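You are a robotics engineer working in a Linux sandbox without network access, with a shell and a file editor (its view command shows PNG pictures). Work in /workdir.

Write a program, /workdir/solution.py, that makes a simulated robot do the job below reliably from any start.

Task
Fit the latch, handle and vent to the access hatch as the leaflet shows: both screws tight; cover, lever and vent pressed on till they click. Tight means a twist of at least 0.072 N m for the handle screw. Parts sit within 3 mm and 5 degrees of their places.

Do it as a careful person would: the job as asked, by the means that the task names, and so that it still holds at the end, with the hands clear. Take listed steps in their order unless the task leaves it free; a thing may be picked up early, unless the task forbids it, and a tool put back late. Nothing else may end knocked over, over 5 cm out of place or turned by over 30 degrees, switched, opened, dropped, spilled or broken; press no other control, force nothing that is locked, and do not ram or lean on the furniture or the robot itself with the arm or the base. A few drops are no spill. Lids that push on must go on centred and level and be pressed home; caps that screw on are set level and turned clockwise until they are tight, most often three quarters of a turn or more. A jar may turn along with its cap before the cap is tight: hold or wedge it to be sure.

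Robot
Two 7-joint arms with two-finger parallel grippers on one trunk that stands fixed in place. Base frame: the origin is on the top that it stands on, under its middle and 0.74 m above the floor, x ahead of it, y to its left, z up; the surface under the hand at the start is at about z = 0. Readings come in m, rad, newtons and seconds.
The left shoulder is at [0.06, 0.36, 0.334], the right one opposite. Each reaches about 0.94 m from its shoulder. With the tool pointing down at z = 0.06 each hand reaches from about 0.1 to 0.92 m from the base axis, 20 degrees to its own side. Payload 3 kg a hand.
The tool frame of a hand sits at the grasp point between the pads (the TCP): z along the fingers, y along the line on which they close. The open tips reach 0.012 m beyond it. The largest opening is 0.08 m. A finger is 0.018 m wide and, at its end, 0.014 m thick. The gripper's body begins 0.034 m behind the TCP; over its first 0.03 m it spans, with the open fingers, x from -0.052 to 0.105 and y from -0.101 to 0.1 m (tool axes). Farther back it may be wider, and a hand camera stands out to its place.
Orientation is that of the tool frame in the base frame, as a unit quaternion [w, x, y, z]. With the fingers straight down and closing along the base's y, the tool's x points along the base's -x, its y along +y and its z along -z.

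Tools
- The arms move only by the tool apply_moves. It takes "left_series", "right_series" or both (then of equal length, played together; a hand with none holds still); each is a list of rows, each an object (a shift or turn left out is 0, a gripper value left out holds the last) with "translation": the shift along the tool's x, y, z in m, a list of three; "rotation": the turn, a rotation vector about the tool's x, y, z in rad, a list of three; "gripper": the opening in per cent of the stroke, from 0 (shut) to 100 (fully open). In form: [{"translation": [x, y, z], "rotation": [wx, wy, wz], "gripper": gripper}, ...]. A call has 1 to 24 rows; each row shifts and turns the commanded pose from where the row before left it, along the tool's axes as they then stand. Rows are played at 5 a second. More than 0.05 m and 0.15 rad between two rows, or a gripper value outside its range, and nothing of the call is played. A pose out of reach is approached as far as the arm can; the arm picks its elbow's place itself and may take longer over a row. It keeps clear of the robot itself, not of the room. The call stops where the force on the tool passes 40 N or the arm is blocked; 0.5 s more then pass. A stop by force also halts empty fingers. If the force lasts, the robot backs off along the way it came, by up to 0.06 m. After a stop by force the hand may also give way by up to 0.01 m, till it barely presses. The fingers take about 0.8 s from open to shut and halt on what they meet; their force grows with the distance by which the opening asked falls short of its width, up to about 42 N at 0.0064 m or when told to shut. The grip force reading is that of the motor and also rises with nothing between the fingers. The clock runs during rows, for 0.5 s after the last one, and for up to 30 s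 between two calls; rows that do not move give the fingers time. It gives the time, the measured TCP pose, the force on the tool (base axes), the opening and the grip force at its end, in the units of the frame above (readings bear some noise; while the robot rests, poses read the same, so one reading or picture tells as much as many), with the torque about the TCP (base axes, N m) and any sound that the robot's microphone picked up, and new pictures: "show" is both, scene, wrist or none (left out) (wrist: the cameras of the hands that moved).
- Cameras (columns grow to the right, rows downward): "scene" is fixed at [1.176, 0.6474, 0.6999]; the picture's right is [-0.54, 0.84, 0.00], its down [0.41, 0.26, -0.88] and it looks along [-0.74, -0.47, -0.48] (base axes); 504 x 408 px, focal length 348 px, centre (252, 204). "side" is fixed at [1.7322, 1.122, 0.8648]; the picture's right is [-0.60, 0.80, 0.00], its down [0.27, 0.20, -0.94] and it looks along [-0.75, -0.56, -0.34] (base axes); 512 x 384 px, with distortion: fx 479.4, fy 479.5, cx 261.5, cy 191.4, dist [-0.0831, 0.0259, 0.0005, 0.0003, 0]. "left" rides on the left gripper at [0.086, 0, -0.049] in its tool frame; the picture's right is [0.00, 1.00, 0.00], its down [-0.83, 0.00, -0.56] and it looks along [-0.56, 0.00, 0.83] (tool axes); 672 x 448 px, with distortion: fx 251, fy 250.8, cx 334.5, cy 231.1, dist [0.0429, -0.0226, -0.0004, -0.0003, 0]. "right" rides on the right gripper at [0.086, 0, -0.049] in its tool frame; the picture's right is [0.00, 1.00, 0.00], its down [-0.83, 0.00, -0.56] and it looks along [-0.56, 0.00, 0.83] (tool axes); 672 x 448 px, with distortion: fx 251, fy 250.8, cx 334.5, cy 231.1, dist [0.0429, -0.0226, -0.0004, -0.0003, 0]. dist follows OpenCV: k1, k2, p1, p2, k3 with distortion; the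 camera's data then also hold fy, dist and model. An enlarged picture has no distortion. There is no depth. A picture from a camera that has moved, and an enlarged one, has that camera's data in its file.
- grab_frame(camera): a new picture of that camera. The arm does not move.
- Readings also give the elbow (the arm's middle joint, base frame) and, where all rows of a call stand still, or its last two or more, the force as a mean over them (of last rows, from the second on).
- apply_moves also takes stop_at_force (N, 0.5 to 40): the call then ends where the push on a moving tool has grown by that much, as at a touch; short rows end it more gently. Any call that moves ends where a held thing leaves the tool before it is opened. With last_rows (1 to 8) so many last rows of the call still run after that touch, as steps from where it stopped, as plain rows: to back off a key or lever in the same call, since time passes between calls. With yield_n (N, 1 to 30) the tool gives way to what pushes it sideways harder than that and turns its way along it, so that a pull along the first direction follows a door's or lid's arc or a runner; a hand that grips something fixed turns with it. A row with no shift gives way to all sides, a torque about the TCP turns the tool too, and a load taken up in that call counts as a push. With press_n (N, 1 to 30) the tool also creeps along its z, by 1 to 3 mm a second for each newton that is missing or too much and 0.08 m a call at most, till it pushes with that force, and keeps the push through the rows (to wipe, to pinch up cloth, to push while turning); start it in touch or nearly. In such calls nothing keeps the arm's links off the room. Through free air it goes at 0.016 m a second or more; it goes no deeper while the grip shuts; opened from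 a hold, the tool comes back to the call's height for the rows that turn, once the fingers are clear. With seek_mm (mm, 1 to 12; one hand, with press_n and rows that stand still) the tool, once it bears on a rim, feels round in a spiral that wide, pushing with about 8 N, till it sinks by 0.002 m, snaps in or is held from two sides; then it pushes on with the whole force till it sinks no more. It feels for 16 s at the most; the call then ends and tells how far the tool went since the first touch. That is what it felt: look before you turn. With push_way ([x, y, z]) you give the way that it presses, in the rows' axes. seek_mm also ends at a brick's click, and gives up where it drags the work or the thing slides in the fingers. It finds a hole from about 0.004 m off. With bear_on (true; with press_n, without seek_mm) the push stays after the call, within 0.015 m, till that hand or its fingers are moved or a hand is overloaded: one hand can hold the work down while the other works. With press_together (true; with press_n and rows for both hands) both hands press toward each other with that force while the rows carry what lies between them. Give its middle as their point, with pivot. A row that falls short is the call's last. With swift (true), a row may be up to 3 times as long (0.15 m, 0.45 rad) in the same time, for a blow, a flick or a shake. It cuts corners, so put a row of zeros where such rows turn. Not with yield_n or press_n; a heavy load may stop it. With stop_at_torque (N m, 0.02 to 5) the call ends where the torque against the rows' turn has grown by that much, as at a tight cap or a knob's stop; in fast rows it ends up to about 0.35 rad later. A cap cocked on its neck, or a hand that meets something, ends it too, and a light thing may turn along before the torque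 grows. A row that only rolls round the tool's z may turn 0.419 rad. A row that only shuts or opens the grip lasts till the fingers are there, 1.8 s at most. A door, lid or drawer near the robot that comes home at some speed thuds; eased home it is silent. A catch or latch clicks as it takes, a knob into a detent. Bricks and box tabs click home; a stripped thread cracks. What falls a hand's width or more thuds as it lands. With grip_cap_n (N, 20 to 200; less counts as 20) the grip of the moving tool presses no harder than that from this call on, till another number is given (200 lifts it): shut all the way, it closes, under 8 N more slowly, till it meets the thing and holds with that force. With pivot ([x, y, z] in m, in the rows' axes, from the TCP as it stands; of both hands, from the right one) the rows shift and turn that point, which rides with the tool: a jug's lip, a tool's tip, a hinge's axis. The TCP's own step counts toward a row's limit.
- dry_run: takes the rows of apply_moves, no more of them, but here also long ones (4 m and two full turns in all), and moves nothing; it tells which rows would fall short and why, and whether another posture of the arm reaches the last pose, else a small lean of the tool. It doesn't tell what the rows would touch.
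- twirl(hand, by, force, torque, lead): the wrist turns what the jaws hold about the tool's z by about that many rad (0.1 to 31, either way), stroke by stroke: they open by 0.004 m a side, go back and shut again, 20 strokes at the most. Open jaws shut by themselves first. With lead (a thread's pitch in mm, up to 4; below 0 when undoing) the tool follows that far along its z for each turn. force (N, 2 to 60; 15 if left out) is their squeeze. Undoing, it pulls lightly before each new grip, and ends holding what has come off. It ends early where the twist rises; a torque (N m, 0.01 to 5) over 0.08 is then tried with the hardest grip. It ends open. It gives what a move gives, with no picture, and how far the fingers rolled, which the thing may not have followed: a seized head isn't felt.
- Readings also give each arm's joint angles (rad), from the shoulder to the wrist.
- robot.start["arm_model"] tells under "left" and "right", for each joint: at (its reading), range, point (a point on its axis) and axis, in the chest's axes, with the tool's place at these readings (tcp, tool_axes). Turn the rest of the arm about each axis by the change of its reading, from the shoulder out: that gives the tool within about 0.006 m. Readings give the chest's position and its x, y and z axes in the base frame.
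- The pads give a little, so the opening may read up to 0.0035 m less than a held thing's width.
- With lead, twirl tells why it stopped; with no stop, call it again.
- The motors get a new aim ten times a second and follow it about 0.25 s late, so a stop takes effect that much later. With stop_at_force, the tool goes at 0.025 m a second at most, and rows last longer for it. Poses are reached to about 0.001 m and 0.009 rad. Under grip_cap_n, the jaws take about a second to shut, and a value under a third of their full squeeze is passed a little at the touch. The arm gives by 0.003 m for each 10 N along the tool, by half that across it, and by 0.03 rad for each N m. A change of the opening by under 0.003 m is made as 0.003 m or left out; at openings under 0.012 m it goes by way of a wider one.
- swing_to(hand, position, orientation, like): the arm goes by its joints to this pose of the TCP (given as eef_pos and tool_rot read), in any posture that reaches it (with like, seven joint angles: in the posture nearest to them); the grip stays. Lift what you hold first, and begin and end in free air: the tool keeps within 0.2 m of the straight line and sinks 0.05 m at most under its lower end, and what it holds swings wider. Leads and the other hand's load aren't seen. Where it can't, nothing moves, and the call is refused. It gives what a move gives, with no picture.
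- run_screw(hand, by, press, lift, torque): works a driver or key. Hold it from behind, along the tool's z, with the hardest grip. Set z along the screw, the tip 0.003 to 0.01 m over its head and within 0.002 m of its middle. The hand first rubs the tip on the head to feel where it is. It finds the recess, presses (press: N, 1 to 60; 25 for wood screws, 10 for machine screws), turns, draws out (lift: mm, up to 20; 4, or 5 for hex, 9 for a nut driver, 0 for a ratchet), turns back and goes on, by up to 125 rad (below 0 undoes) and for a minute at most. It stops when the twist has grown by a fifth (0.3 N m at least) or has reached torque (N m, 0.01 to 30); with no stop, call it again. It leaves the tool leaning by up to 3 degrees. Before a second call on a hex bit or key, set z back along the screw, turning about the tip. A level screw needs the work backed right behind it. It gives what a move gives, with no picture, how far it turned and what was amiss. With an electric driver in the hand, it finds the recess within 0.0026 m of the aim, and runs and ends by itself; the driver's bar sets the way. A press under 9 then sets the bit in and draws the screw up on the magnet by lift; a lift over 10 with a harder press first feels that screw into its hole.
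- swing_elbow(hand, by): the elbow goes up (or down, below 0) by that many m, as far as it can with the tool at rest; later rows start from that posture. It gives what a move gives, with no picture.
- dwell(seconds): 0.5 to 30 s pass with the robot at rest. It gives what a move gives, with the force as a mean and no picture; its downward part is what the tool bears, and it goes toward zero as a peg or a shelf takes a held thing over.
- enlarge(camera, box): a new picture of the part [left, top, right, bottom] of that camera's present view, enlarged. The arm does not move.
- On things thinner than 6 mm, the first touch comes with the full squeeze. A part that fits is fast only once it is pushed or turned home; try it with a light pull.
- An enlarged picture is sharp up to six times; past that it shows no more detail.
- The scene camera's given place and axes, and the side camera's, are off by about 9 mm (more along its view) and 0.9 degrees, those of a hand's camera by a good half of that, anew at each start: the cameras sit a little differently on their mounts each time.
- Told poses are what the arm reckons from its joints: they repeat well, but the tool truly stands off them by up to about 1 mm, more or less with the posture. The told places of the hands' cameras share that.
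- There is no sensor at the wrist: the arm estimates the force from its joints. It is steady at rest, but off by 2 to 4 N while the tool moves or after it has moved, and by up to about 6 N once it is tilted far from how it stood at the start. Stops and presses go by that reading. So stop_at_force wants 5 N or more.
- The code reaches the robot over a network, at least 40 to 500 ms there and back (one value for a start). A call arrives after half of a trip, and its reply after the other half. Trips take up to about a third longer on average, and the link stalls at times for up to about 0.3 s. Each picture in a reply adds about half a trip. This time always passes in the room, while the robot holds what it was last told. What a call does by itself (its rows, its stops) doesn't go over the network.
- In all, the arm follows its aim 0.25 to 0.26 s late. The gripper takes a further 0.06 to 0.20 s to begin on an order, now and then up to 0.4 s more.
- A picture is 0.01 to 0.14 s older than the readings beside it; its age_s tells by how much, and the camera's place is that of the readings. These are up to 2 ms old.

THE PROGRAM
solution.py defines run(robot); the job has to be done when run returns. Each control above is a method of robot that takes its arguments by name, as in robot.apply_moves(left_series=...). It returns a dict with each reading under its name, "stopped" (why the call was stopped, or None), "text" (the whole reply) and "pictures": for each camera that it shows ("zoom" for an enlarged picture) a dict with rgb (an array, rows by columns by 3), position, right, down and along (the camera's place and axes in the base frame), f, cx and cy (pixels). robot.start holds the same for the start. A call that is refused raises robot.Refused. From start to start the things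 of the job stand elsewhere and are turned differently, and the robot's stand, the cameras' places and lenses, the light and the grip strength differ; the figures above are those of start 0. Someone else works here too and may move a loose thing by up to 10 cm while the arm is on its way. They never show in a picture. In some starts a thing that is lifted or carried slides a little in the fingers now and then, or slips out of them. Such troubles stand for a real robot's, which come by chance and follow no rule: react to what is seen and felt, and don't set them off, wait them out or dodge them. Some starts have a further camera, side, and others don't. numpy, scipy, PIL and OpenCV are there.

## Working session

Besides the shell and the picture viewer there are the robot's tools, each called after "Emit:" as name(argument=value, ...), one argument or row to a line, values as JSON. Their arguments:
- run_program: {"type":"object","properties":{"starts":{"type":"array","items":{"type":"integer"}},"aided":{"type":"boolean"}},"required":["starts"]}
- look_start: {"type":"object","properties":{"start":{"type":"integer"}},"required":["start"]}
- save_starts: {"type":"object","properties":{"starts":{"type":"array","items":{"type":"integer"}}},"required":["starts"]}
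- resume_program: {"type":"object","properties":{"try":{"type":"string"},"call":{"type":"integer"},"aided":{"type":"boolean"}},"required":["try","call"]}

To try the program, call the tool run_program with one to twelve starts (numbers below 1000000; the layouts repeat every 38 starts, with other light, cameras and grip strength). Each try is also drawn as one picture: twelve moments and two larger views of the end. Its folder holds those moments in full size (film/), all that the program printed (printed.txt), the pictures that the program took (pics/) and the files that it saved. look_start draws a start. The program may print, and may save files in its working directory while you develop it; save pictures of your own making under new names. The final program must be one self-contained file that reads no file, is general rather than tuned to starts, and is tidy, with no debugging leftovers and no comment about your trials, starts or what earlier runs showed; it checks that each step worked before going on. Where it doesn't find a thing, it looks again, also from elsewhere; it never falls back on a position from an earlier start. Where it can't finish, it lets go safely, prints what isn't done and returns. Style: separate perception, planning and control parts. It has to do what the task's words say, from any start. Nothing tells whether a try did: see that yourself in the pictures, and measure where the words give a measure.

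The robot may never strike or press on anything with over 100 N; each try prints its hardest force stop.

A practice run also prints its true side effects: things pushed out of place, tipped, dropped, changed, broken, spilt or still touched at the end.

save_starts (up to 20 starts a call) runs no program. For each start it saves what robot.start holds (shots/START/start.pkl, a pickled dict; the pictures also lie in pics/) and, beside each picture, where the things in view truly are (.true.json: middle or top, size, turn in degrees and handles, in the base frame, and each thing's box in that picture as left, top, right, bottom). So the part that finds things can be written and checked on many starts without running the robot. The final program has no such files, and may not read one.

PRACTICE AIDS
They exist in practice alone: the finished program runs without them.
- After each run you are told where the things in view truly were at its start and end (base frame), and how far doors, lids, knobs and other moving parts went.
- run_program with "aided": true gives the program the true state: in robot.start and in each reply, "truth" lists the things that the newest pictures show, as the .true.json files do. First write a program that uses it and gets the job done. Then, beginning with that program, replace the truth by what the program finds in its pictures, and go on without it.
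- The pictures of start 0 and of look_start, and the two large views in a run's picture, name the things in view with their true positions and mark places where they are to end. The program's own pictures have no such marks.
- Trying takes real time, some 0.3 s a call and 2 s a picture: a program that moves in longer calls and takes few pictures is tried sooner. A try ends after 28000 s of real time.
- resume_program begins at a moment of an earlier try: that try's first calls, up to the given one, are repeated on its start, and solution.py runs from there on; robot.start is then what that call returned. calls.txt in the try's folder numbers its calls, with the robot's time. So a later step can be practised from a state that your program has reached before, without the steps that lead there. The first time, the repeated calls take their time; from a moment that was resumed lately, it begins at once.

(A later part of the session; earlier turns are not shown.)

```bash
cd /workdir; cat src/b_parts.py; cat src/c_search.py
```

```text
class Kind:
    """A sort of part: its shape, its symmetries, where it can be pinched and how it can lie.

    A pinch is a point, the line along which the fingers close, the width there, and how far
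    the tips have to reach past the point for a safe hold (below zero they may stay short of it).
    A round part is the same after any turn about its z axis.
    """

    def __init__(self, name, shape, pinches=(), turns=1, is_round=False, ups=(EZ,), others=()):
        self.name, self.shape, self.is_round = name, shape.finish(), is_round
        self.pinches = [(np.array(point) * MM, unit(axis), width * MM, past * MM) for point, axis, width, past in pinches]
        self.turns, turns = turns, 24 if is_round else turns
        self.symmetries = [other @ turn(EZ, 2 * math.pi * i / turns) for other in (np.eye(4), *others)
                           for i in range(turns)]
        self.corners = shape.corners()
        self.middle = (self.corners.min(0) + self.corners.max(0)) / 2
        self.radius = np.linalg.norm(self.corners - self.middle, axis=1).max()
        self.ups = [unit(up) for up in ups]

    def lying(self, up, x, y, yaw, level=0.0):
        """The pose in which the part rests on a level top with that side up and its middle over x, y."""
        rotation = rotations(EZ, yaw) @ axes_from(up, EY if abs(up[1]) < 0.9 else EZ).T
        middle = rotation @ self.middle
        return frame((x - middle[0], y - middle[1], level - (self.corners @ up).min()), rotation)


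HATCH_TOP = 55 * MM
SPINDLE_AXIS = shift(-62 * MM, 38 * MM)
VENT_AXIS = shift(62 * MM, -22 * MM)
SCREW_PITCH = 19.5 * MM
SCREW_TOP = 4 * MM * EZ
# The walls around the vent's hole by which the hatch can be dragged: where, along which yaw, how thick.
HATCH_WALLS = (((0.1037, -0.022, 0.05), 90 * DEG, 42.5 * MM), ((0.062, -0.0733, 0.05), 0.0, 61.5 * MM))


def hatch_shape():
    shape = Shape(3).box((-125, 125), (-95, 95), (15, 55))
    shape.square((-62, 38, 55), (53.4, 53.4)).ring((-62, 38, 52.5), 25.2).ring((62, -22, 55), 45)
    shape.ring((-81.5, 38, 52.5), 5.6).ring((-42.5, 38, 52.5), 5.6).square((-62, 95, 33), (21.6, 20), EY)
    for xs in ((-109, -43), (43, 109)):
        shape.box(xs, (-104, -95), (15, 57), drawn=False)
    return shape.box((-123, 123), (-93, 93), (0, 15), drawn=False)


def latch_shape():
    shape = Shape(1.5).box((-10, 10), (-19, 57.3), (0, 18.4)).box((-28, 28), (57.3, 60.3), (0, 18.4), 0.3)
    shape.box((-7, 7), (58.3, 71), (2.7, 15.7), 2.3)
    return shape.square((0, 0, 18.4), (9.6, 9.6)).square((0, 0, 0), (9.6, 9.6), -EZ)


def plate_shape():
    shape = Shape(1.5).box((-26, 26), (-26, 26), (0, 9.8))
    for z, up in ((9.8, 1), (0, -1)):
        shape.ring((0, 0, z), 13.2, up).ring((-19.5, 0, z), 6, up).ring((19.5, 0, z), 6, up)
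    return shape


def vent_shape():
    shape = Shape(2).cylinder(58, (12, 20.7)).cylinder(43, (0, 12))
    for index, diameter in enumerate((46, 40, 34, 28, 22, 16, 10, 5)):
        shape.ring((0, 0, 20.7), diameter, dark=(-1) ** index)
    return shape


def cover_shape():
    return Shape(1.5).box((-29.5, 29.5), (-29.5, 29.5), (0, 14.8), 0.4).ring((0, 0, 14.8), 15)


def cassette_shape():
    return Shape(1.2).cylinder(24, (0, 9.5)).ring((0, 0, 9.5), 15).ring((0, 0, 0), 15, -1)


def screw_shape():
    shape = Shape(0.8).cylinder(9, (0, 1.5), rims=(-1,)).cylinder(9, (0.5, 3.9), radius=1.3, rims=(1,))
    shape.ring((0, 0, 4), 7.1, dark=0).ring((0, 0, 4), 5.8, dark=0)
    return shape.cylinder(4.8, (-22.1, 0), radius=0.9, rims=(-1,))


def lever_shape():
    shape = Shape(2).cylinder(20, (1.2, 42.8)).cylinder(16, (0, 44.8), drawn=False)
    shape.ring((0, 0, 44.8), 16, dark=0).ring((0, 0, 0), 18, -1, 0).square((0, 0, 0), (8.8, 8.8), -EZ)
    shape.box((0, 111.6), (-8.9, 8.9), (30.2, 43.3), 3.2)
    for side in (1, -1):
        shape.square((59.6, 0, 36.75 + 6.55 * side), (99.2, 13), side * EZ, 0, 0.3)
        shape.square((59.6, 8.9 * side, 36.75), (99.2, 8.3), side * EY, 0, 0.3)
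    return shape


def driver_shape():
    """Its origin is the tip of the bit."""
    shape = Shape(3).box((-20.9, 20.9), (-20.9, 20.9), (112.5, 220.7), 6.2).cylinder(28.6, (94.5, 113), rims=(-1,))
    for side in (1, -1):
        shape.square((20.9 * side, 0, 158.5), (25.8, 64), side * EX)
    shape.cylinder(6.7, (0, 87), rims=()).cylinder(18, (86, 95), drawn=False)
    return shape.box((-3, 3), (-21, 31), (99, 110), drawn=False)


HATCH = Kind("hatch", hatch_shape())
LATCH = Kind("latch", latch_shape(), [((0, 43, 9.2), EX, 20, -4.5), ((0, 25, 9.2), EZ, 18.4, -4.5),
                                      ((0, 26, 9.2), EX, 20, -4.5)],
             ups=(EZ, -EZ, (0.972, -0.236, 0), (-0.972, -0.236, 0)))
SPINDLE = Kind("spindle", Shape(1.5).box((-3.9, 3.9), (-3.9, 3.9), (-36, 36), 0.8),
               [((0, 0, 27), EY, 8, 2), ((0, 0, 0), EY, 8, 1)], turns=4, ups=(EX,), others=[turn(EX, math.pi)])
CASSETTE = Kind("cassette", cassette_shape(), [((0, 0, 4.75), EY, 24, -0.5), ((0, 0, 4.75), EZ, 9.5, 0)],
                is_round=True, ups=(EZ, EX), others=[shift(z=9.5 * MM) @ turn(EX, math.pi)])
PLATE = Kind("plate", plate_shape(), [((0, 0, 4.9), EY, 52, -1.5), ((0, 0, 4.9), EX, 52, -1.5)], turns=2,
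             ups=(EZ, -EZ, EX, EY))
SCREW = Kind("screw", screw_shape(), [((0, 0, 1.7), EY, 9, 2.5), ((0, 0, -9.1), (-0.116, 0, 0.993), 26.6, 2)],
             is_round=True, ups=((0.993, 0, 0.116), EX))
COVER = Kind("cover", cover_shape(), [((0, 0, 7.4), EY, 59, -3.5)], turns=4, ups=(EZ, -EZ, EX))
LEVER = Kind("lever", lever_shape(), [((0, 0, 10), EX, 20, 2), ((0, 0, 18), EY, 20, 2)]
             + [((x, 0, 36.75), *across) for x in (38, 23, 56, 76) for across in ((EY, 18, -1.5), (EZ, 13.1, -3))],
             ups=(EY, -EY, -EZ))
VENT = Kind("vent", vent_shape(), [((0, 0, 16.3), EY, 58, -0.5)], is_round=True, ups=(EZ, -EZ))
DRIVER = Kind("driver", driver_shape(), [((0, 0, 192), EY, 41.8, 9)])

# Where each part goes, in the leaflet's order: its place in the hatch's frame, how far short of
# that place the fingers let go of it, and the straight way by which it gets that far.
Seat = collections.namedtuple("Seat", "name kind home short way")
SEATS = [Seat(name, kind, home, np.array(short) * MM, np.array(way) * MM) for name, kind, home, short, way in (
    ("latch", LATCH, shift(-62 * MM, 37.7 * MM, 23.5 * MM), (0, 27, 0), (0, -58, 0)),
    ("spindle", SPINDLE, SPINDLE_AXIS @ shift(z=54 * MM), (0, 0, 0), (0, 0, -42)),
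    ("cassette", CASSETTE, SPINDLE_AXIS @ shift(z=42 * MM), (0, 0, 9.3), (0, 0, -43)),
    ("rose plate", PLATE, SPINDLE_AXIS @ shift(z=52.5 * MM), (0, 0, 0), (0, 0, -42)),
    ("first screw", SCREW, SPINDLE_AXIS @ shift(-SCREW_PITCH, 0, 62.3 * MM), (0, 0, 14), (0, 0, -12)),
    ("second screw", SCREW, SPINDLE_AXIS @ shift(SCREW_PITCH, 0, 62.3 * MM), (0, 0, 14), (0, 0, -12)),
    ("rose cover", COVER, SPINDLE_AXIS @ shift(z=55 * MM), (0, 0, 1), (0, 0, -39)),
    ("lever", LEVER, SPINDLE_AXIS @ flat(0, 0, 70 * MM, -90 * DEG), (0, 0, 5), (0, 0, -20)),
    ("vent", VENT, VENT_AXIS @ shift(z=43 * MM), (0, 0, 2), (0, 0, -15)))]


def holders_shape():
    """The blocks that hold driver, spindle and lever. The origin is on the bench under the driver."""
    shape = Shape(2.5).box((-52.7, 52.7), (-35, 35), (0, 70)).ring((0, 0, 70), 11)
    shape.box((-45, 71), (101.3, 141.3), (0, 20)).ring((-32, 121.3, 20), 12.5)
    shape.ring((10, 121.3, 20), 6.5).ring((52, 121.3, 20), 6.5)
    shape.box((-25, 94), (188.2, 217.8), (0, 12), 2.5).box((82.3, 94), (188.2, 217.8), (9, 42), 2.5)
    return shape.box((-14.4, -6.6), (199, 206.8), (12, 28), 0.5).finish()


def leaflet_shape():
    """The leaflet on its stand, seen from the same origin as the holders."""
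    shape = Shape().box((18, 452), (-330, -100), (58, 74), drawn=False)
    for xs in ((24, 62), (406, 444)):
        shape.box(xs, (-330, -115), (0, 60), drawn=False)
    return shape.box((21, 449), (-373, -43), (195, 211), drawn=False, rotation=rotations(EX, -54 * DEG))


def surroundings_shape():
    """The bench, and with room to spare what stands beside the work."""
    shape = Shape().box((-900, 1500), (-900, 900), (-100, 0), drawn=False)
    shape.box((10, 462), (-560, -285), (0, 350), drawn=False)
    return shape.box((575, 1100), (-900, -80), (0, 900), drawn=False).box((600, 1100), (-80, 270), (0, 60), drawn=False)


def landmarks_shape():
    """What shows the bench from afar: the holders, the driver in its holder and the leaflet."""
    shape, page = holders_shape(), Shape(12).box((26, 446), (-353, -47), (196, 200), rotation=rotations(EX, -54 * DEG))
    shape.edges = np.vstack([shape.edges, DRIVER.shape.edges, page.edges])
    shape.solids += DRIVER.shape.solids + page.solids
    return shape


PLATE_IN_RECESS = plate_shape().square((0, 0, 2.5), (53.2, 53.2), dark=0).finish()
SCREW_HOLE = Shape(0.8).ring((0, 0, 0), 6).cylinder(5, (-3, -2), drawn=False).finish()
HOLDERS = holders_shape()
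LANDMARKS = landmarks_shape()
LEAFLET = leaflet_shape()
SURROUNDINGS = surroundings_shape()
DRIVER_IN_HOLDER = shift(z=6 * MM)
SPINDLE_IN_HOLDER = shift(-32 * MM, 121.3 * MM, 40 * MM)


def hand_shape(opening):
    """The gripper in the tool frame. The first four solids are the pads."""
    shape, half = Shape(), opening / MM / 2
    for x, zs, ys in ((6, (-6, 12), (0, 14)), (9, (-6, 9), (0, 14)),
                      (10, (-14, -6), (3, 20)), (10.5, (-34, -14), (8, 26))):
        for side in (-1, 1):
            shape.box((-x, x), sorted(side * (half + y) for y in ys), zs, drawn=False)
    for xs, y, zs in (((-22, 22), 103, (-64, -34)), ((-32, 32), 104, (-104, -56)), ((-53, -28), 18, (-84, -43)),
                      ((28, 72), 8, (-104, -68)), ((-46, 46), 100, (-152, -104))):
        shape.box(xs, (-y, y), zs, drawn=False)
    shape.box((73, 98), (-18, 18), (-80, -52), drawn=False, rotation=rotations(EY, -34 * DEG))
    return shape.cylinder(96, (-200, -152), drawn=False)


# ======================================================================================
# Perception: searching the bench
# ======================================================================================

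def edge_pixels(picture):
    """The pixels on edges, with a second pixel further along the edge, and how plain each edge is."""
    across, down = (cv2.Sobel(picture.tones, cv2.CV_32F, *order, scale=1 / 8) for order in ((1, 0), (0, 1)))
    xx, yy, xy = np.sum(across * across, 2), np.sum(down * down, 2), np.sum(across * down, 2)
    strength = np.sqrt((xx + yy) / 2 + np.hypot((xx - yy) / 2, xy))
    rows, columns = np.nonzero(strength > 0.014)
    angles = np.arctan2(2 * xy[rows, columns], (xx - yy)[rows, columns]) / 2
    pixels, normals = np.column_stack([columns, rows]), np.column_stack([np.cos(angles), np.sin(angles)])
    peak = strength[rows, columns]
    keep = (peak >= sample(strength, pixels + normals)) & (peak > sample(strength, pixels - normals))
    keep &= picture.shows(pixels)
    return pixels[keep], (pixels + normals[:, ::-1] * (-1, 1))[keep], (peak ** 2 / (peak ** 2 + 0.045 ** 2))[keep]


def unexplained_edges(picture, known):
    """The picture's edge pixels without those that belong to the known shapes at their poses."""
    pixels, further, belief = picture.edges
    drawn = np.zeros((*picture.size[::-1], 2), np.float32)
    for shape, pose in known:
        points, tangents, _, _ = visible_edges(shape, apply(inverse(pose), place_of(picture.pose)))
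        (starts, depth), (ends, _) = (picture.project(apply(pose, points + side * shape.spacing * tangents))
                                      for side in (-0.6, 0.6))
        for i in np.nonzero(picture.shows(starts, -20))[0]:
            cv2.line(drawn, starts[i].round().astype(int), ends[i].round().astype(int),
                     unit(ends[i] - starts[i]).tolist(), max(3, round(2.5 * MM * picture.focal / depth[i])))
    keep = np.abs(np.sum(drawn[pixels[:, 1], pixels[:, 0]] * (further - pixels), 1)) < 0.95
    return pixels[keep], further[keep], belief[keep]


def outline_of(solid):
    shape = Shape()
    shape.solids = [solid]
    return shape.corners()


class EdgeMap:
    """The edges of several pictures laid onto level planes over a patch, sorted by their direction.

    Edges at a plane's height fall together in all pictures. The patch is given in the origin's axes.
    """

    DIRECTIONS = 8
    LAYER = 4 * MM

    def __init__(self, pictures, origin, patch, cell, known=()):
        self.pictures, self.origin, self.cell = pictures, origin, cell
        self.known = [solid for shape, pose in known for solid in shape.placed(pose)]
        self.edges = [unexplained_edges(picture, known) for picture in pictures]
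        self.low = np.array(patch[0], float)
        self.size = np.ceil((patch[1] - self.low) / cell).astype(int) + 1
        self.grid = np.stack(np.meshgrid(*(np.arange(n) for n in self.size)), -1) * cell + self.low
        self.layers = {}

    def cells(self, picture, directions, height):
        """Where rays from the camera meet the plane."""
        eye = apply(inverse(self.origin), place_of(picture.pose))
        ways = directions @ self.origin[:3, :3]
        return (eye[:2] + ways[:, :2] * (height - eye[2]) / np.minimum(ways[:, 2:], -0.05) - self.low) / self.cell

    def seen(self, picture, height):
        """Which cells of the plane a picture shows."""
        def paint(directions, value):
            hull = cv2.convexHull(self.cells(picture, directions, height).astype(np.float32))
            cv2.fillConvexPoly(mask, np.round(hull * 8).astype(np.int32), value, shift=3)

        mask = np.zeros(self.size[::-1], np.uint8)
        paint(picture.ray(np.array([(0, 0), (1, 0), (1, 1), (0, 1)]) * (picture.size - 9) + 4), 1)
        for solid in [*self.known, *picture.in_the_way]:
            corners = outline_of(solid)
            if corners[:, 2].max() > height + 1 * MM:
                corners[:, 2] = np.maximum(corners[:, 2], height)
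                paint(unit(corners - place_of(picture.pose)), 0)
        return cv2.erode(mask, np.ones((3, 3), np.uint8))

    def layer(self, index):
        if index not in self.layers:
            height = index * self.LAYER
            total = np.zeros((*self.size[::-1], self.DIRECTIONS), np.float32)
            count = np.zeros(self.size[::-1], np.float32)
            for picture, (pixels, further, belief) in zip(self.pictures, self.edges):
                mask = self.seen(picture, height)
                x, y, w, h = cv2.boundingRect(mask)
                if w * h:
                    at, to = (self.cells(picture, picture.ray(p), height) - (x, y) for p in (pixels, further))
                    keep = np.all((at > 0) & (at < (w - 1, h - 1)), 1)
                    angles = np.arctan2(*(to - at)[keep].T[::-1]) * self.DIRECTIONS / math.pi
                    columns, rows = np.round(at[keep]).astype(int).T
                    found = np.zeros((h, w, self.DIRECTIONS), np.float32)
                    for near in (np.floor(angles), np.floor(angles) + 1):
                        np.maximum.at(found, (rows, columns, near.astype(int) % self.DIRECTIONS),
< truncated 27 characters >           (belief[keep] * np.minimum(2 - 2 * np.abs(angles - near), 1)).astype(np.float32))
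                    found = 0.3 * found + 0.7 * cv2.dilate(found, np.ones((3, 3), np.uint8))
                    total[y:y + h, x:x + w] += found * mask[y:y + h, x:x + w, None]
                    count += mask
            mean = total / (count[..., None] + 0.4)
            clutter = cv2.blur(mean.mean(2), (9, 9))
            self.layers[index] = np.ascontiguousarray((mean - clutter[..., None]).transpose(2, 0, 1))
        return self.layers[index]

    def scores(self, points, tangents, weights):
        """How well edge points match the map, for each cell that their origin may lie over."""
        scores = np.zeros(self.size[::-1], np.float32)
        directions = np.round(np.arctan2(tangents[:, 1], tangents[:, 0]) * self.DIRECTIONS / math.pi).astype(int)
        steps = np.round(points / (self.cell, self.cell, self.LAYER)).astype(int)
        w, h = self.size
        for (x, y, z), direction, weight in zip(steps, directions % self.DIRECTIONS, weights / weights.sum()):
            into = scores[max(-y, 0):h - max(y, 0), max(-x, 0):w - max(x, 0)]
            cv2.scaleAdd(self.layer(z)[direction, max(y, 0):h + min(y, 0), max(x, 0):w + min(x, 0)], weight, into, into)
        return scores

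    def search(self, shape, pose, yaws, allowed, count=1, most=48):
        """The best places of a shape that lies like the pose over the origin, turned by any of the yaws."""
        points, tangents, _, weights = visible_edges(shape, apply(inverse(pose), (0.01, 0.02, 3)))
        chosen = np.unique(np.linspace(0, len(points) - 1, most).round().astype(int))
        points, tangents, weights = apply(pose, points[chosen]), tangents[chosen] @ pose[:3, :3].T, weights[chosen]
        best, best_yaw = np.full(self.size[::-1], -1, np.float32), np.zeros(self.size[::-1], np.float32)
        for yaw in yaws:
            rotation = rotations(EZ, yaw)
            scores = self.scores(points @ rotation.T, tangents @ rotation.T, weights)
            best_yaw[scores > best] = yaw
            np.maximum(best, scores, out=best)
        return self.peaks(best, best_yaw, pose, allowed, count)

    def peaks(self, best, best_yaw, pose, allowed, count):
        best, found = np.where(allowed, best, np.float32(-1)), []
        for _ in range(count):
            _, score, _, cell = cv2.minMaxLoc(best)
            x, y = self.low + np.array(cell) * self.cell
            found.append((score, self.origin @ flat(x, y, 0, best_yaw[cell[::-1]]) @ pose))
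            cv2.circle(best, cell, round(14 * MM / self.cell), -1, -1)
        return found

    def spots(self, height):
        """How much each cell of a plane stands out from its surroundings, in all pictures that show it."""
        total, count = np.zeros((2, *self.size[::-1]), np.float32)
        width = 2 * round(13 * MM / self.cell) + 1
        for picture in self.pictures:
            mask = self.seen(picture, height)
            x, y, w, h = cv2.boundingRect(mask)
            if w * h:
                points = np.dstack([self.grid[y:y + h, x:x + w], np.full((h, w), height)])
                tones = sample(picture.tones, picture.project(apply(self.origin, points))[0])
                levels = np.clip((tones - (2, -1, -1)) * (70, 110, 110), 0, 255)
                step = (levels - cv2.medianBlur(levels.astype(np.uint8), width)) / (70, 110, 110)
                contrast = np.clip(-step[..., 1] / 0.3, 0, 0.75) + np.clip(np.abs(step[..., 0]) / 0.9, 0, 0.6)
                total[y:y + h, x:x + w] += np.minimum(contrast, 1) * mask[y:y + h, x:x + w]
                count += mask
        return total / (count + 0.3)

    def search_screws(self, level, allowed, count):
        """The best places of spots that look like a screw lying at that level."""
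        spots = cv2.GaussianBlur(self.spots(level + 3 * MM), (0, 0), 0.6 * MM / self.cell)
        lying = SCREW.lying(SCREW.ups[0], 0, 0, 0, level)
        axis = unit(lying[:3, 2] * (1, 1, 0))
        basis = np.array([axis, np.cross(EZ, axis)]) * MM

        def mean_at(rotation, places):
            steps = np.round(np.array(places) @ basis @ rotation.T / self.cell).astype(int) + margin
            return sum(padded[y:y + self.size[1], x:x + self.size[0]] for x, y, _ in steps) / len(places)

        margin = round(22 * MM / self.cell)
        padded = np.pad(spots, margin)
        best, best_yaw = np.full((2, *self.size[::-1]), -1, np.float32)
        for yaw in np.arange(36) * 10 * DEG:
            rotation = rotations(EZ, yaw)
            inner = [mean_at(rotation, [(x + dx, 0) for dx in (-2.5, 0, 2.5)]) for x in (-8.5, 0, 8)]
            head = mean_at(rotation, [(10.5, -3.2), (10.5, 3.2)]) - mean_at(rotation, [(-10.5, -3.6), (-10.5, 3.6)])
            ends = [mean_at(rotation, [(side * x, y) for x in (17, 19) for y in (-1, 1)]) for side in (-1, 1)]
            sides = [mean_at(rotation, [(x, side * 7.5) for x in (-11, -6, -1, 4)]) for side in (-1, 1)]
            scores = (0.5 * np.min(inner, 0) + 0.5 * np.mean(inner, 0) + 0.2 * head
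                      - 0.7 * np.max(ends, 0) - 0.35 * sum(sides))
            best_yaw[scores > best] = yaw
            np.maximum(best, scores, out=best)
        return self.peaks(best, best_yaw, lying, allowed, count)


def yellow_places(picture):
    """Where the yellow blobs of a picture would be if they were the driver's grip, with their sizes."""
    tones, eye = picture.tones, place_of(picture.pose)
    yellow = ((tones[..., 1] - np.median(tones[..., 1]) > 0.75) & (tones[..., 2] > 0.3)).astype(np.uint8)
    _, _, boxes, centres = cv2.connectedComponentsWithStats(cv2.morphologyEx(yellow, cv2.MORPH_CLOSE, np.ones((5, 5))))
    for area, ray in zip(boxes[1:, cv2.CC_STAT_AREA], picture.ray(centres[1:])):
        distance = (0.17 - eye[2]) / min(ray[2], -0.2)
        size = area * (distance / picture.focal) ** 2 * (ray @ picture.pose[:3, 2]) ** 3
        if area > 40 and 600 * MM ** 2 < size < 8000 * MM ** 2:
            yield area, eye + ray * distance


def find_bench(picture, near):
    """The score and the pose of the holders, with the driver near a place."""
    edges = EdgeMap([picture], shift(near[0], near[1]), np.array([[-0.5, -0.5], [0.5, 0.5]]), 4 * MM)
    return edges.search(LANDMARKS, np.eye(4), np.arange(180) * 2 * DEG, np.linalg.norm(edges.grid, axis=-1) < 0.07,
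                        most=150)[0]


def refine_bench(pictures, bench, known):
    edges = EdgeMap(pictures, bench, np.array([[-0.12, -0.1], [0.16, 0.28]]), 2 * MM, known)
    _, pose = edges.search(HOLDERS, np.eye(4), np.arange(-6, 6, 0.7) * DEG, np.linalg.norm(edges.grid, axis=-1) < 0.05,
                           most=200)[0]
    return Fit(pictures, HOLDERS, pose, spread(3, 3, 0, 0, 0, 1), 3 * MM, edges.known)


MOUNT_SPREAD = spread(4, 4, 9, 0.5, 0.5, 0.5)


def find_hatch(pictures, bench, patch, known):
    """The best fit of the hatch, for a camera whose mount may still be off."""
    edges = EdgeMap(pictures, bench, patch, 4 * MM, known)
    _, pose = edges.search(HATCH.shape, np.eye(4), np.arange(180) * 2 * DEG, True, most=120)[0]
    return max((Fit(pictures, HATCH.shape, pose @ turn(EZ, half), spread(8, 8, 0, 0, 0, 3), reach, edges.known,
                    mount_spread=MOUNT_SPREAD) for half in (0, math.pi) for reach in (16 * MM, 30 * MM)),
               key=lambda fit: fit.score)


def calibrate(far, near, mount, hatch, blockers):
    """Sets the mount that the pictures share so that all of them agree on the hatch. Gives the last fit."""
    best, random = (None, None), np.random.default_rng(1)
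    for attempt in range(8):
        mount[:] = mount if attempt == 0 else twisted(np.eye(4), random.normal(0, MOUNT_SPREAD * (attempt > 1)))
        pose = hatch
        for pictures, reach in ((far, 25), (far, 10), (far + near, 6), (far + near, 2)):
            fit = Fit(pictures, HATCH.shape, pose, spread(5, 5, 0, 0, 0, 2), reach * MM, blockers,
                      mount_spread=MOUNT_SPREAD)
            mount[:], pose = mount @ fit.mount_change, fit.pose
        if best[0] is None or fit.score > best[0].score:
            best = fit, mount.copy()
        if fit.score > 0.82:
            break
    mount[:] = best[1]
    return best[0]


def best_fit(pictures, shape, poses, pose_spread, reach, blockers, restarts=0, pivot=None, worth="merit"):
    """The best fit from any of the poses, tried again so many times from near the first or the best one."""
    def fit_from(pose, reach, start=0):
        points = apply(pose, shape.corners())
        showing = [picture for picture in pictures if picture.shows(picture.project(points)[0]).mean() > 0.25]
        return Fit(showing or pictures, shape, pose, pose_spread, reach, blockers, pivot, start=start)

    worth, random = operator.attrgetter(worth), np.random.default_rng(1)
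    best = max((fit_from(pose, reach) for pose in poses), key=worth)
    for attempt in range(restarts):
        aside = random.normal(0, 0.6 * pose_spread) * (attempt > 1)
        if attempt % 2:
            best = max(best, fit_from(poses[0], reach / 2, aside), key=worth)
        else:
            best = max(best, fit_from(best.first_pose, reach / (1 + attempt % 4), best.state[:6] + aside), key=worth)
    return best


def fit_held_screw(picture, poses, closing, blockers):
    """Finds the head of a pinched screw first, and then how far the shank has swung about it."""
    def pivot_of(pose):
        top = apply(pose, SCREW_TOP)
        return frame(top, axes_from(top - place_of(picture.pose), closing))

    def best_of(twists, poses, reach):
        starts = [twisted(pivot_of(pose), twist) @ pose for pose in poses for twist in twists]
        return best_fit([picture], SCREW.shape, starts, spread(1, 0.7, 0.2, 4, 8, 4), reach, blockers, 0,
                        pivot_of(poses[0]), "evidence")

    fit = best_of([(x * MM, y * MM, 0, 0, 0, 0) for x in np.arange(-3, 3.1, 0.75) for y in (-0.6, 0, 0.6)], poses, 1.2 * MM)
    swung = best_of([(0, 0, 0, 0, pitch * DEG, 0) for pitch in range(-48, 49, 6)], [fit.pose], 1.2 * MM)
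    return swung if swung.evidence > fit.evidence + 1 else fit


def fits_at_seat(kind, pictures, home, guess, blockers):
    """The believable fits of a part that was left at its seat, where it should be at home."""
    least = 0.5
    if kind is SCREW:
        starts = [moved(home, EZ * out * MM) for out in range(0, 15, 2)]
        fits = [best_fit(pictures, kind.shape, starts, spread(0.7, 0.7, 1, 4, 4, 0), 1.5 * MM, blockers, 0,
                         frame(place_of(home)))]
        # An empty hole looks much like a head, so the screw has to fit better than the hole does.
        least = max(0.55, best_fit(pictures, SCREW_HOLE, [home], spread(0.5, 0.5, 0.2, 0, 0, 0), 1 * MM, blockers).merit)
    else:
        fits = [best_fit(pictures, kind.shape, [home, guess], SEATED_SPREAD, 3 * MM, blockers, 2)]
    if fits[0].merit < 0.7:
        fits.append(best_fit(pictures, kind.shape, [guess, home], COCKED_SPREAD, 5 * MM, blockers, 8))
        fits[-1].merit -= 0.05
    return [fit for fit in fits if fit.merit > least]


def attitudes(kind, thorough):
    """The ways a part may lie: its upward side, how high it is propped up, and whether it rests flat."""
    if kind is LEVER:
        rolled = [rotations(EX, roll * DEG) @ rotations(EY, pitch * DEG) @ EZ
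                  for pitch in (0, -13, 13) for roll in (0, 65, 90, 115, 180, -65, -90, -115)]
        return ([(up, 0, False) for up in rolled] + [(up, 12 * MM, False) for up in rolled[:8]]
                + [(up, sunk * MM, False) for up in rolled[::8] for sunk in (-14, -28)])
    found = [(up, 0, True) for up in kind.ups[:None if thorough else 1]]
    if thorough and kind is not SCREW:
        arounds = [0] if kind.is_round else np.arange(0, 360 / kind.turns, 45) * DEG
        found += [(bearing(around, slant * DEG), 0, False) for around in arounds for slant in (15, 30, 50, 75, 130, 155)]
    return found


def search_part(kind, pictures, bench, patch, known, levels, thorough):
    """Fits of the part at the likeliest places in a patch of the bench, the best first.

    Each level is a height and a test of the places at which a part can lie at that height.
    """
    cell = 1 * MM if kind is SCREW else np.clip(kind.radius / 18, 1.5 * MM, 3 * MM)
    edges, found = EdgeMap(pictures, bench, patch, cell, known), []
    places = apply(bench, np.dstack([edges.grid, np.zeros(edges.size[::-1])]))
    for height, can_lie in levels:
        allowed = np.array([can_lie(row) for row in places])
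        if kind is SCREW:
            found += [(score, pose, True) for score, pose in edges.search_screws(height, allowed, 4)]
            continue
        for up, raised, is_flat in attitudes(kind, thorough):
            period = 2 * math.pi / (kind.turns if abs(up[2]) == 1 else 1)
            yaws = [0] if kind.is_round and abs(up[2]) == 1 else np.arange(0, period, 1.6 * cell / kind.radius)
            found += [(score, pose, is_flat) for score, pose in edges.search(
                kind.shape, kind.lying(up, 0, 0, 0, height + raised), yaws, allowed, 2 if is_flat else 1)]
    fits = []
    for score, pose, is_flat in sorted(found, key=lambda item: -item[0])[:12]:
        if score > (0.35 if kind is SCREW else 0.2):
            fit = best_fit(pictures, kind.shape, [pose], LYING_SPREAD if is_flat else PROPPED_SPREAD,
                           (3 if is_flat else 8) * MM, edges.known)
            fit.is_flat, fit.merit = is_flat, fit.merit + (score - 0.6 if kind is SCREW else 0.03 * is_flat)
            fits.append(fit)
    return sorted(fits, key=lambda fit: -fit.merit)


LYING_SPREAD = spread(2, 2, 0.2, 0.3, 0.3, 4)
PROPPED_SPREAD = spread(5, 5, 5, 14, 14, 7)
STANDING_SPREAD = spread(2, 2, 0.5, 2, 2, 8)
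DROOPING_SPREAD = spread(1, 1, 1.5, 2, 2, 3)
GLANCE_SPREAD = spread(1, 1, 0.7, 0, 0, 3)
SEATED_SPREAD = spread(1.5, 1.5, 3, 2, 2, 2)
COCKED_SPREAD = spread(2.5, 2.5, 4, 7, 7, 3)
NUDGED_SPREAD = spread(2, 2, 1, 5, 3, 8)
SLID_SPREAD = spread(5, 0.5, 5, 3, 12, 3)
HELD_SPREAD = collections.defaultdict(lambda: spread(1, 0.3, 0.7, 0.5, 1, 1), {
    LEVER: spread(1, 0.4, 1, 2, 2, 2), SPINDLE: spread(1, 0.3, 0.7, 1, 2, 2)})


def resting_like(world, kind, pose):
    """The poses near the given one in which a part rests flat on the bench or on the hatch."""
    middle, up = apply(pose, kind.middle), pose[2, :3]
    spin = turn(EZ, math.atan2(up[1], up[0]) if kind.is_round and abs(up[2]) < 0.7 else 0)
    pose = pose @ spin
    up = max(kind.ups[:1] if kind is SCREW else kind.ups, key=lambda up: up @ pose[2, :3])
    plain = kind.lying(up, *middle[:2], 0, HATCH_TOP if apply(pose, kind.corners)[:, 2].min() > 0.04 else 0)
    yaw = yaw_of(pose @ inverse(plain))
    turns = (0, 15, -15, 180) if kind is SCREW else (0,)
    return [frame(middle) @ turn(EZ, yaw + angle * DEG) @ frame(-middle) @ plain for angle in turns]
```

```bash
cd /workdir; cat src/a_geometry.py src/b_models.py src/e_planning.py
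```

```text
"""Fits the latch, handle and vent to the access hatch, in the order of the leaflet.

The file has five parts: geometry, models, perception, planning and control, followed by the job.
Lengths are in metres, angles in radians, and poses are 4 x 4 matrices.
"""
import collections
import contextlib
import functools
import itertools
import math
import operator

import cv2
import numpy as np
from scipy import ndimage
from scipy.sparse import csgraph
from scipy.spatial.transform import Rotation

MM = 0.001
DEG = math.pi / 180
EX, EY, EZ = np.eye(3)


# ======================================================================================
# Geometry
# ======================================================================================

def unit(v):
    v = np.asarray(v, float)
    return v / np.maximum(np.linalg.norm(v, axis=-1, keepdims=True), 1e-12)


def skew(v):
    return np.array([[0, -v[2], v[1]], [v[2], 0, -v[0]], [-v[1], v[0], 0]])


def rotations(axis, angles):
    """Rotation matrices about one axis, for an array of angles."""
    k = skew(axis)
    angles = np.asarray(angles, float)[..., None, None]
    return np.eye(3) + np.sin(angles) * k + (1 - np.cos(angles)) * (k @ k)


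def rotation_of(vector):
    angle = float(np.linalg.norm(vector))
    return rotations(np.asarray(vector) / angle, angle) if angle > 1e-12 else np.eye(3)


def vector_of(rotation):
    return Rotation.from_matrix(rotation).as_rotvec()


def frame(position=(0, 0, 0), rotation=None):
    pose = np.eye(4)
    pose[:3, 3] = position
    if rotation is not None:
        pose[:3, :3] = rotation
    return pose


def shift(x=0.0, y=0.0, z=0.0):
    return frame((x, y, z))


def turn(axis, angle):
    return frame(rotation=rotations(axis, angle))


def flat(x, y, z, yaw):
    return frame((x, y, z), rotations(EZ, yaw))


def inverse(pose):
    return frame(-pose[:3, :3].T @ pose[:3, 3], pose[:3, :3].T)


def rigid(pose):
    """The pose without the rounding errors that products pile up."""
    return frame(pose[:3, 3], Rotation.from_matrix(pose[:3, :3]).as_matrix())


def moved(pose, offset):
    """The pose shifted along the axes that it is given in."""
    return frame(pose[:3, 3] + offset, pose[:3, :3])


def apply(pose, points):
    return np.asarray(points, float) @ pose[:3, :3].T + pose[:3, 3]


def place_of(pose):
    return pose[:3, 3].copy()


def yaw_of(pose):
    return math.atan2(pose[1, 0], pose[0, 0])


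def wrap(angle):
    return (angle + math.pi) % (2 * math.pi) - math.pi


def bearing(azimuth, slant):
    """The direction that leans from straight up toward the azimuth."""
    return np.array([math.sin(slant) * math.cos(azimuth), math.sin(slant) * math.sin(azimuth), math.cos(slant)])


def angle_between(a, b):
    return math.acos(float(np.clip(unit(a) @ unit(b), -1, 1)))


def difference(a, b):
    """Distance and angle between two poses."""
    cosine = (np.trace(a[:3, :3].T @ b[:3, :3]) - 1) / 2
    return float(np.linalg.norm(a[:3, 3] - b[:3, 3])), math.acos(float(np.clip(cosine, -1, 1)))


def blend(a, b, share):
    step = vector_of(a[:3, :3].T @ b[:3, :3]) * share
    return frame(a[:3, 3] + (b[:3, 3] - a[:3, 3]) * share, a[:3, :3] @ rotation_of(step))


def axes_from(z, y):
    """The rotation whose z axis is z and whose y axis is as near to y as it can be."""
    z = unit(z)
    x = unit(np.cross(y, z))
    return np.column_stack([x, np.cross(z, x), z])


# ======================================================================================
# Models of the things (all sizes in this part are given in millimetres)
# ======================================================================================

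class Shape:
    """A thing's solids, for clearance and hiding, and points along its edges, for matching pictures.

    An edge point has a tangent, the normals of the two faces that meet there, the direction in which
    the picture is known to be darker (or zeros), the radius to which the edge is rounded, and a weight.
    """

    def __init__(self, spacing=2.0):
        self.spacing = spacing * MM
        self.solids = []
        self.edges = np.zeros((0, 17))
        self.owners = []

    def add_edges(self, points, tangents, first, second, radius=0.0, darker=(0, 0, 0), weight=1.0):
        columns = [np.broadcast_to(c, points.shape) for c in (points, tangents, first, second, darker)]
        self.edges = np.vstack([self.edges, np.column_stack(columns + [np.tile((radius, weight), (len(points), 1))])])
        self.owners += [len(self.solids) - 1] * len(points)

    def add_line(self, a, b, first, second, radius=0.0, darker=(0, 0, 0), weight=1.0):
        count = max(2, round(np.linalg.norm(b - a) / self.spacing))
        points = a + np.outer((np.arange(count) + 0.5) / count, b - a)
        self.add_edges(points, unit(b - a), first, second, radius, darker, weight)

    def circle(self, pose, radius):
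        count = max(12, round(2 * math.pi * radius / self.spacing))
        outward = rotations(EZ, np.arange(count) * 2 * math.pi / count)[:, :, 0] @ pose[:3, :3].T
        return pose[:3, 3] + radius * outward, np.cross(pose[:3, 2], outward), outward

    def box(self, xs, ys, zs, radius=0.0, drawn=True, rotation=None):
        low, high = np.array([xs, ys, zs]).T * MM
        pose, half = frame((low + high) / 2, rotation), (high - low) / 2
        self.solids.append((False, pose, half))
        core = half - radius * MM
        for i, j, k in ((0, 1, 2), (1, 2, 0), (2, 0, 1)) if drawn else ():
            for first, second in itertools.product((pose[:3, j], -pose[:3, j]), (pose[:3, k], -pose[:3, k])):
                middle, along = pose[:3, 3] + first * core[j] + second * core[k], pose[:3, i] * core[i]
                self.add_line(middle - along, middle + along, first, second, radius * MM)
        return self

    def cylinder(self, diameter, zs, centre=(0, 0), radius=0.0, rims=(-1, 1), drawn=True):
        size, half = diameter * MM / 2, (zs[1] - zs[0]) * MM / 2
        pose = shift(centre[0] * MM, centre[1] * MM, (zs[0] + zs[1]) * MM / 2)
        self.solids.append((True, pose, np.array([size, size, half])))
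        if drawn:
            along = EZ * (half - radius * MM)
            for end in rims:
                points, tangents, outward = self.circle(moved(pose, end * along), size - radius * MM)
                self.add_edges(points, tangents, outward, end * EZ, radius * MM)
            for first, second in itertools.product((EX, -EX), (EY, -EY)):
                self.add_line(pose[:3, 3] - along, pose[:3, 3] + along, first, second, size)
        return self

    def ring(self, centre, diameter, up=1, dark=1):
        """A circle on a level face; dark is 1 where it is darker inside, -1 where outside."""
        points, tangents, outward = self.circle(frame(np.array(centre) * MM), diameter * MM / 2)
        self.add_edges(points, tangents, up * EZ, up * EZ, darker=-dark * outward)
        return self

    def square(self, centre, size, normal=EZ, dark=1, weight=1.0):
        axes = axes_from(normal, EY if abs(normal[2]) else EZ)
        centre, (u, v) = np.array(centre) * MM, (axes[:, :2] * np.array(size) * MM / 2).T
        for out, along in ((u, v), (-u, v), (v, u), (-v, u)):
            self.add_line(centre + out - along, centre + out + along, normal, normal, 0.0, -dark * unit(out), weight)
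        return self

    def finish(self):
        """Drops the edges that lie inside or against another solid."""
        points, _, first, second, _, radius, _ = self.columns()
        surface = points + unit(first + second) * (radius[:, None] + 0.2 * MM)
        buried = np.zeros(len(points), bool)
        for index, (is_round, pose, half) in enumerate(self.solids):
            buried |= is_inside(is_round, half, apply(inverse(pose), surface)) & (np.array(self.owners) != index)
        self.edges = self.edges[~buried | np.all(first == second, 1)]
        return self

    def columns(self):
        e = self.edges
        return e[:, 0:3], e[:, 3:6], e[:, 6:9], e[:, 9:12], e[:, 12:15], e[:, 15], e[:, 16]

    def placed(self, pose):
        return [(is_round, pose @ own, half) for is_round, own, half in self.solids]

    def corners(self):
        """Points that span the thing's convex hull."""
        signs = np.array(list(itertools.product((-1, 1), repeat=3)))
        rim = rotations(EZ, np.arange(16) * math.pi / 8)[:, :, 0]
        return np.vstack([apply(pose, (np.vstack([rim + EZ, rim - EZ]) if is_round else signs) * half)
                          for is_round, pose, half in self.solids])


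def is_inside(is_round, half, points):
    inside = np.all(np.abs(points) <= half, -1)
    return inside & (np.hypot(points[..., 0], points[..., 1]) <= half[0]) if is_round else inside


# ======================================================================================
# Planning: clearance and routes
# ======================================================================================

class Trouble(Exception):
    """A step did not work as it was planned."""


class Unreachable(Trouble):
    """The arm has no way to where it is wanted."""


class Slid(Trouble):
    """A part no longer sits in the fingers as the plan has it."""


class Thing:
    """A part with its last known pose, which is None while it is lost or held."""

    def __init__(self, name, kind, pose=None, seat=None):
        self.name, self.kind, self.pose, self.seat = name, kind, pose, seat
        self.fitted = False
        self.is_tight = False
        self.presses = 0
        self.taken_from = None
        self.last_place = None

    @property
    def middle(self):
        return apply(self.pose, self.kind.middle)


class World:
    """What is known about the room."""

    MAST = (False, shift(-0.03, 0, 0.5), np.array([0.11, 0.07, 0.5]))
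    UNSEEN = (False, shift(0.85, 0, 0), np.array([0.65, 1.2, 0.37]))
    BENCH_TOP = np.array([[-0.2, -0.1], [0.57, 0.27]])

    def __init__(self):
        self.bench = None
        self.is_surveyed = False
        self.hatch, self.driver = Thing("hatch", HATCH), Thing("driver", DRIVER)
        self.parts = [Thing(seat.name, seat.kind, seat=seat) for seat in SEATS]
        self.things = [self.hatch, self.driver, *self.parts]
        self.arms = {}
        self.sounds = ""

    def riders(self):
        """The parts that are in or on the hatch."""
        return [part for part in self.parts if part.fitted or part.pose is not None
                and is_inside(False, np.array([0.125, 0.095, 0.2]), apply(inverse(self.hatch.pose), part.middle))]

    def loose(self):
        return [part for part in self.parts if part.pose is not None and not part.fitted]

    def move_hatch(self, pose):
        for part in self.riders():
            part.pose = rigid(pose @ inverse(self.hatch.pose) @ part.pose)
        self.hatch.pose = rigid(pose)

    def shapes(self, without=()):
        """The holders and the things, each with its pose."""
        fixed = [] if self.bench is None else [(HOLDERS, self.bench), (LEAFLET, self.bench)]
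        return fixed + [(t.kind.shape, t.pose) for t in self.things if t.pose is not None and t not in without]

    def solids(self, without=()):
        return [solid for shape, pose in self.shapes(without) for solid in shape.placed(pose)]

    def obstacles(self, side, without=()):
        fixed = [self.UNSEEN] if self.bench is None else SURROUNDINGS.placed(self.bench)
        if self.bench is not None and not self.is_surveyed:
            fixed.append((True, self.bench, np.array([0.06, 0.06, 0.24])))
        others = [solid for other, solids in self.arms.items() if other != side for solid in solids]
        return Solids(fixed + [self.MAST] + others + self.solids(without))

    def overhang(self, points):
        """How far points lie beyond the edge of the bench."""
        local = apply(inverse(self.bench), points)[..., :2]
        return np.maximum(self.BENCH_TOP[0] - local, local - self.BENCH_TOP[1]).max(-1)


class Solids:
    """Boxes and cylinders, with the distances of other things from them."""

    def __init__(self, placed):
        self.round, self.poses, self.halves = (np.array(column) for column in zip(*placed))
        self.spans = self.extents(slice(None), self.poses[:, :3, :3])

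    def distances(self, points):
        axes = self.poses[:, :3, :3]
        local = points @ np.hstack(list(axes)) - np.einsum("oj,oji->oi", self.poses[:, :3, 3], axes).ravel()
        local = np.abs(local).reshape(points.shape[:-1] + (-1, 3))
        local[..., self.round, 0] = np.hypot(local[..., self.round, 0], local[..., self.round, 1])
        local[..., self.round, 1] = 0
        beyond = local - self.halves
        return np.linalg.norm(np.maximum(beyond, 0), axis=-1) + np.minimum(beyond.max(-1), 0)

    def extents(self, index, axes):
        """How far solids reach along axes that are given in their own frames."""
        sizes = np.abs(axes) * self.halves[index, None]
        return sizes[..., 2] + np.where(self.round[index, None], np.hypot(sizes[..., 0], sizes[..., 1]),
                                        sizes[..., 0] + sizes[..., 1])

    def lowest(self, poses):
        """The height of our lowest point, for each pose that we may be put in."""
        placed = np.asarray(poses)[:, None] @ self.poses
        return (placed[..., 2, 3] - self.extents(slice(None), placed[..., 2:3, :3])[..., 0]).min(1)

    def gaps(self, others, poses, far=0.03, enough=-np.inf):
        """For each pose of the other solids and each of these, at least how far it is from all of ours.

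        A pose is not looked at further once one of its gaps is found to be under enough.
        """
        placed = np.asarray(poses)[:, None] @ others.poses
        centres, spans = placed[..., :3, 3], others.extents(slice(None), placed[..., :3, :3])
        gaps = np.full(placed.shape[:2], far)
        for o, pose in enumerate(self.poses):
            offsets = centres - pose[:3, 3]
            n, k = np.nonzero(np.all(np.abs(offsets) - spans - self.spans[o] < gaps[..., None], -1)
                              & (gaps.min(1, keepdims=True) >= enough))
            if not len(n):
                continue
            theirs, offset = placed[n, k, :3, :3].transpose(0, 2, 1) @ pose[:3, :3], offsets[n, k] @ pose[:3, :3]
            apart = np.full(len(n), -np.inf)
            for axes_of in (self.face_axes, self.edge_axes):
                near = np.nonzero(apart < gaps[n, k])[0]
                if len(near):
                    axes = axes_of(theirs[near], offset[near])
                    along = np.abs(axes @ offset[near, :, None])[..., 0] - self.extents([o], axes)
                    along -= others.extents(k[near], axes @ theirs[near].transpose(0, 2, 1))
                    apart[near] = np.maximum(apart[near], along.max(1))
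            gaps[n, k] = np.minimum(gaps[n, k], apart)
        return gaps

    @staticmethod
    def face_axes(theirs, offset):
        radial = unit(offset[:, None] * (1, 1, 0) + 1e-7)
        return np.concatenate([np.broadcast_to(np.eye(3), theirs.shape), theirs, radial], 1)

    @staticmethod
    def edge_axes(theirs, _):
        return unit(np.concatenate([theirs @ skew(axis) for axis in np.eye(3)], 1) + 1e-7)


@functools.lru_cache(maxsize=None)
def hand_solids(millimetres):
    return Solids(hand_shape(millimetres * MM).solids)


class Space:
    """The room that one arm has, with its fingers at some opening and maybe a load between them.

    A load is a kind and its pose in the tool frame.
    """

    BODY_MARGIN = np.where(np.arange(len(hand_shape(0).solids)) < 8, 0, 2 * MM)
    ARM_MARGIN = 8 * MM
    FREE = 12 * MM
    CLUTTER = 56 * MM

    def __init__(self, world, arm, opening, load=None, without=()):
        self.world, self.arm, self.load = world, arm, load
        self.obstacles = world.obstacles(arm.side, without)
        self.hand = hand_solids(round(opening / MM))
        self.carried = None if load is None else Solids(load[0].shape.placed(load[1]))

    def hand_gaps(self, poses):
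        return (self.obstacles.gaps(self.hand, poses) - self.BODY_MARGIN).min(1)

    def gaps(self, poses):
        """The clearance in free air, which begins above whatever may lie on the bench unnoticed."""
        gaps = np.minimum(self.hand_gaps(poses), self.hand.lowest(poses) - self.CLUTTER)
        if self.load is not None:
            gaps = np.min([gaps, self.obstacles.gaps(self.carried, poses).min(1), self.carried.lowest(poses) - self.CLUTTER], 0)
        return gaps

    def arm_gaps(self, joints):
        """The clearance of the links from the room, and of forearm and hand from the arm's own foot."""
        arm, links = self.arm, self.arm.links(joints)
        centres, tools = arm.spheres(links), links[:, 7] @ arm.tool
        moving, lower, outer = arm.sphere_links >= 2, arm.sphere_links <= 2, arm.sphere_links >= 5
        room = self.obstacles.distances(centres[:, moving]).min(-1) - arm.radii[moving]
        own = (np.linalg.norm(centres[:, outer, None] - centres[:, None, arm.sphere_links <= 1], axis=-1)
               - arm.radii[outer, None] - arm.radii[arm.sphere_links <= 1])
        in_tool = (centres[:, lower] - tools[:, None, :3, 3]) @ tools[:, :3, :3]
        hand = self.hand.distances(in_tool).min(-1) - arm.radii[lower]
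        return np.min([room.min(1) - self.ARM_MARGIN, own.min((1, 2)), hand.min(1)], 0)

    def postures(self, *poses):
        """Postures at the first pose from which the arm can glide through the others, and their costs.

        In a glide the arm goes on to whichever posture is nearest.
        """
        later = None
        for index, pose in reversed(list(enumerate(poses))):
            joints = self.arm.postures(pose)
            costs = np.where(self.arm.slack(joints) > 0.02, 0.0, np.inf)
            if later is not None:
                distance, angle = difference(pose, poses[index + 1])
                nearest = np.linalg.norm(joints[:, None] - later[0], axis=-1).argmin(1)
                is_smooth = np.abs(joints - later[0][nearest]).max(1) < 0.2 + 6 * distance + 1.5 * angle
                costs = np.maximum(costs, np.where(is_smooth, later[1][nearest], np.inf))
            good = np.nonzero(costs < np.inf)[0]
            if len(good):
                gaps = self.arm_gaps(joints[good])
                crowding = np.where(gaps < 0, np.inf, 1.5 * np.maximum(1 - gaps / (20 * MM), 0))
                costs[good] = np.maximum(costs[good], self.arm.strain(joints[good]) + crowding)
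            later = joints, costs
            if not np.any(costs < np.inf):
                break
        return joints[costs < np.inf], costs[costs < np.inf]

    def best_posture(self, now, *poses):
        """The best of these postures for an arm that comes from the given one, and its cost."""
        joints, costs = self.postures(*poses)
        if not len(joints):
            return None, np.inf
        costs = costs + 0.3 * np.abs(joints - now).max(1) + 0.1 * np.linalg.norm(joints - now, axis=1)
        return joints[np.argmin(costs)], costs.min()

    def lifted(self, pose, least=0.0):
        """The pose raised till the hand is in free air, or None."""
        poses = np.array([moved(pose, EZ * height) for height in np.arange(least, least + 0.24, 0.01)])
        free = np.nonzero(self.gaps(poses) > self.FREE + 4 * MM)[0]
        return poses[free[0]] if len(free) else None

    def can_swing(self, a, b):
        shares = np.linspace(0, 1, 3 + int(np.abs(b - a).sum() / 0.06))
        joints = a + shares[:, None] * (b - a)
        tools = self.arm.links(joints)[:, 7] @ self.arm.tool
        places = tools[:, :3, 3]
        line = places[0] + shares[:, None] * (places[-1] - places[0])
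        if np.linalg.norm(places - line, axis=1).max() > 0.16 or places[:, 2].min() < line[:, 2].min() - 0.04:
            return False
        if self.load is not None:
            overhang, leans = self.world.overhang(places), np.arccos(-tools[:, 2, 2].clip(-1, 1))
            if overhang.max() > max(overhang[[0, -1]].max() + 5 * MM, -0.04):
                return False
            if leans.max() > leans[[0, -1]].max() + 25 * DEG:
                return False
        for gaps, wanted in ((self.gaps(tools), self.FREE), (self.arm_gaps(joints), 0)):
            if gaps.min() < min(wanted, gaps[0] - 1 * MM):
                return False
        return True

    def stops_between(self, a, b, random):
        """Postures that a route may pass through, in ever wider batches."""
        ends = [self.arm.forward(a), self.arm.forward(b)]
        for wide in (0, 0, 0.5, 1, 1, 1.5, 1.5):
            batch = []
            for share, height in itertools.product((0, 0.25, 0.5, 0.75, 1), (0.04, 0.12)):
                near = np.clip(a + share * (b - a) + random.normal(0, 0.5 * wide, 7), self.arm.low, self.arm.high)
                pose = self.arm.forward(near)
                pose[:3, 3] = blend(*ends, share)[:3, 3] + random.normal(0, 0.01 + 0.05 * wide, 3)
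                pose[2, 3] = max(pose[2, 3], 0.05) + height * (1 + wide)
                pose = self.lifted(pose)
                joints = [] if pose is None else self.postures(pose)[0]
                if len(joints):
                    batch.append(joints[np.argmin(np.linalg.norm(joints - near, axis=1))])
            yield batch

    def route(self, a, b):
        """The postures to swing through from a to b, or None."""
        if self.can_swing(a, b):
            return [b]
        nodes, checked = [a, b], {(0, 1): False}
        for batch in self.stops_between(a, b, np.random.default_rng(1)):
            nodes += batch
            heights = np.array([self.arm.forward(node)[2, 3] for node in nodes])
            costs = 0.8 + 1.35 * np.abs(np.array(nodes)[:, None] - nodes).max(-1) + (2 if self.load is None else 6) * heights
            while True:
                for edge, passable in checked.items():
                    costs[edge] = costs[edge] if passable else np.inf
                before = csgraph.dijkstra(costs, indices=0, return_predecessors=True)[1]
                if before[1] < 0:
                    break
                chain = [1]
                while chain[0]:
                    chain.insert(0, before[chain[0]])
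                for i, j in zip(chain, chain[1:]):
                    if (i, j) not in checked:
                        checked[i, j] = self.can_swing(nodes[i], nodes[j])
                    if not checked[i, j]:
                        break
                else:
                    return [nodes[i] for i in chain[1:]]
        return None
```

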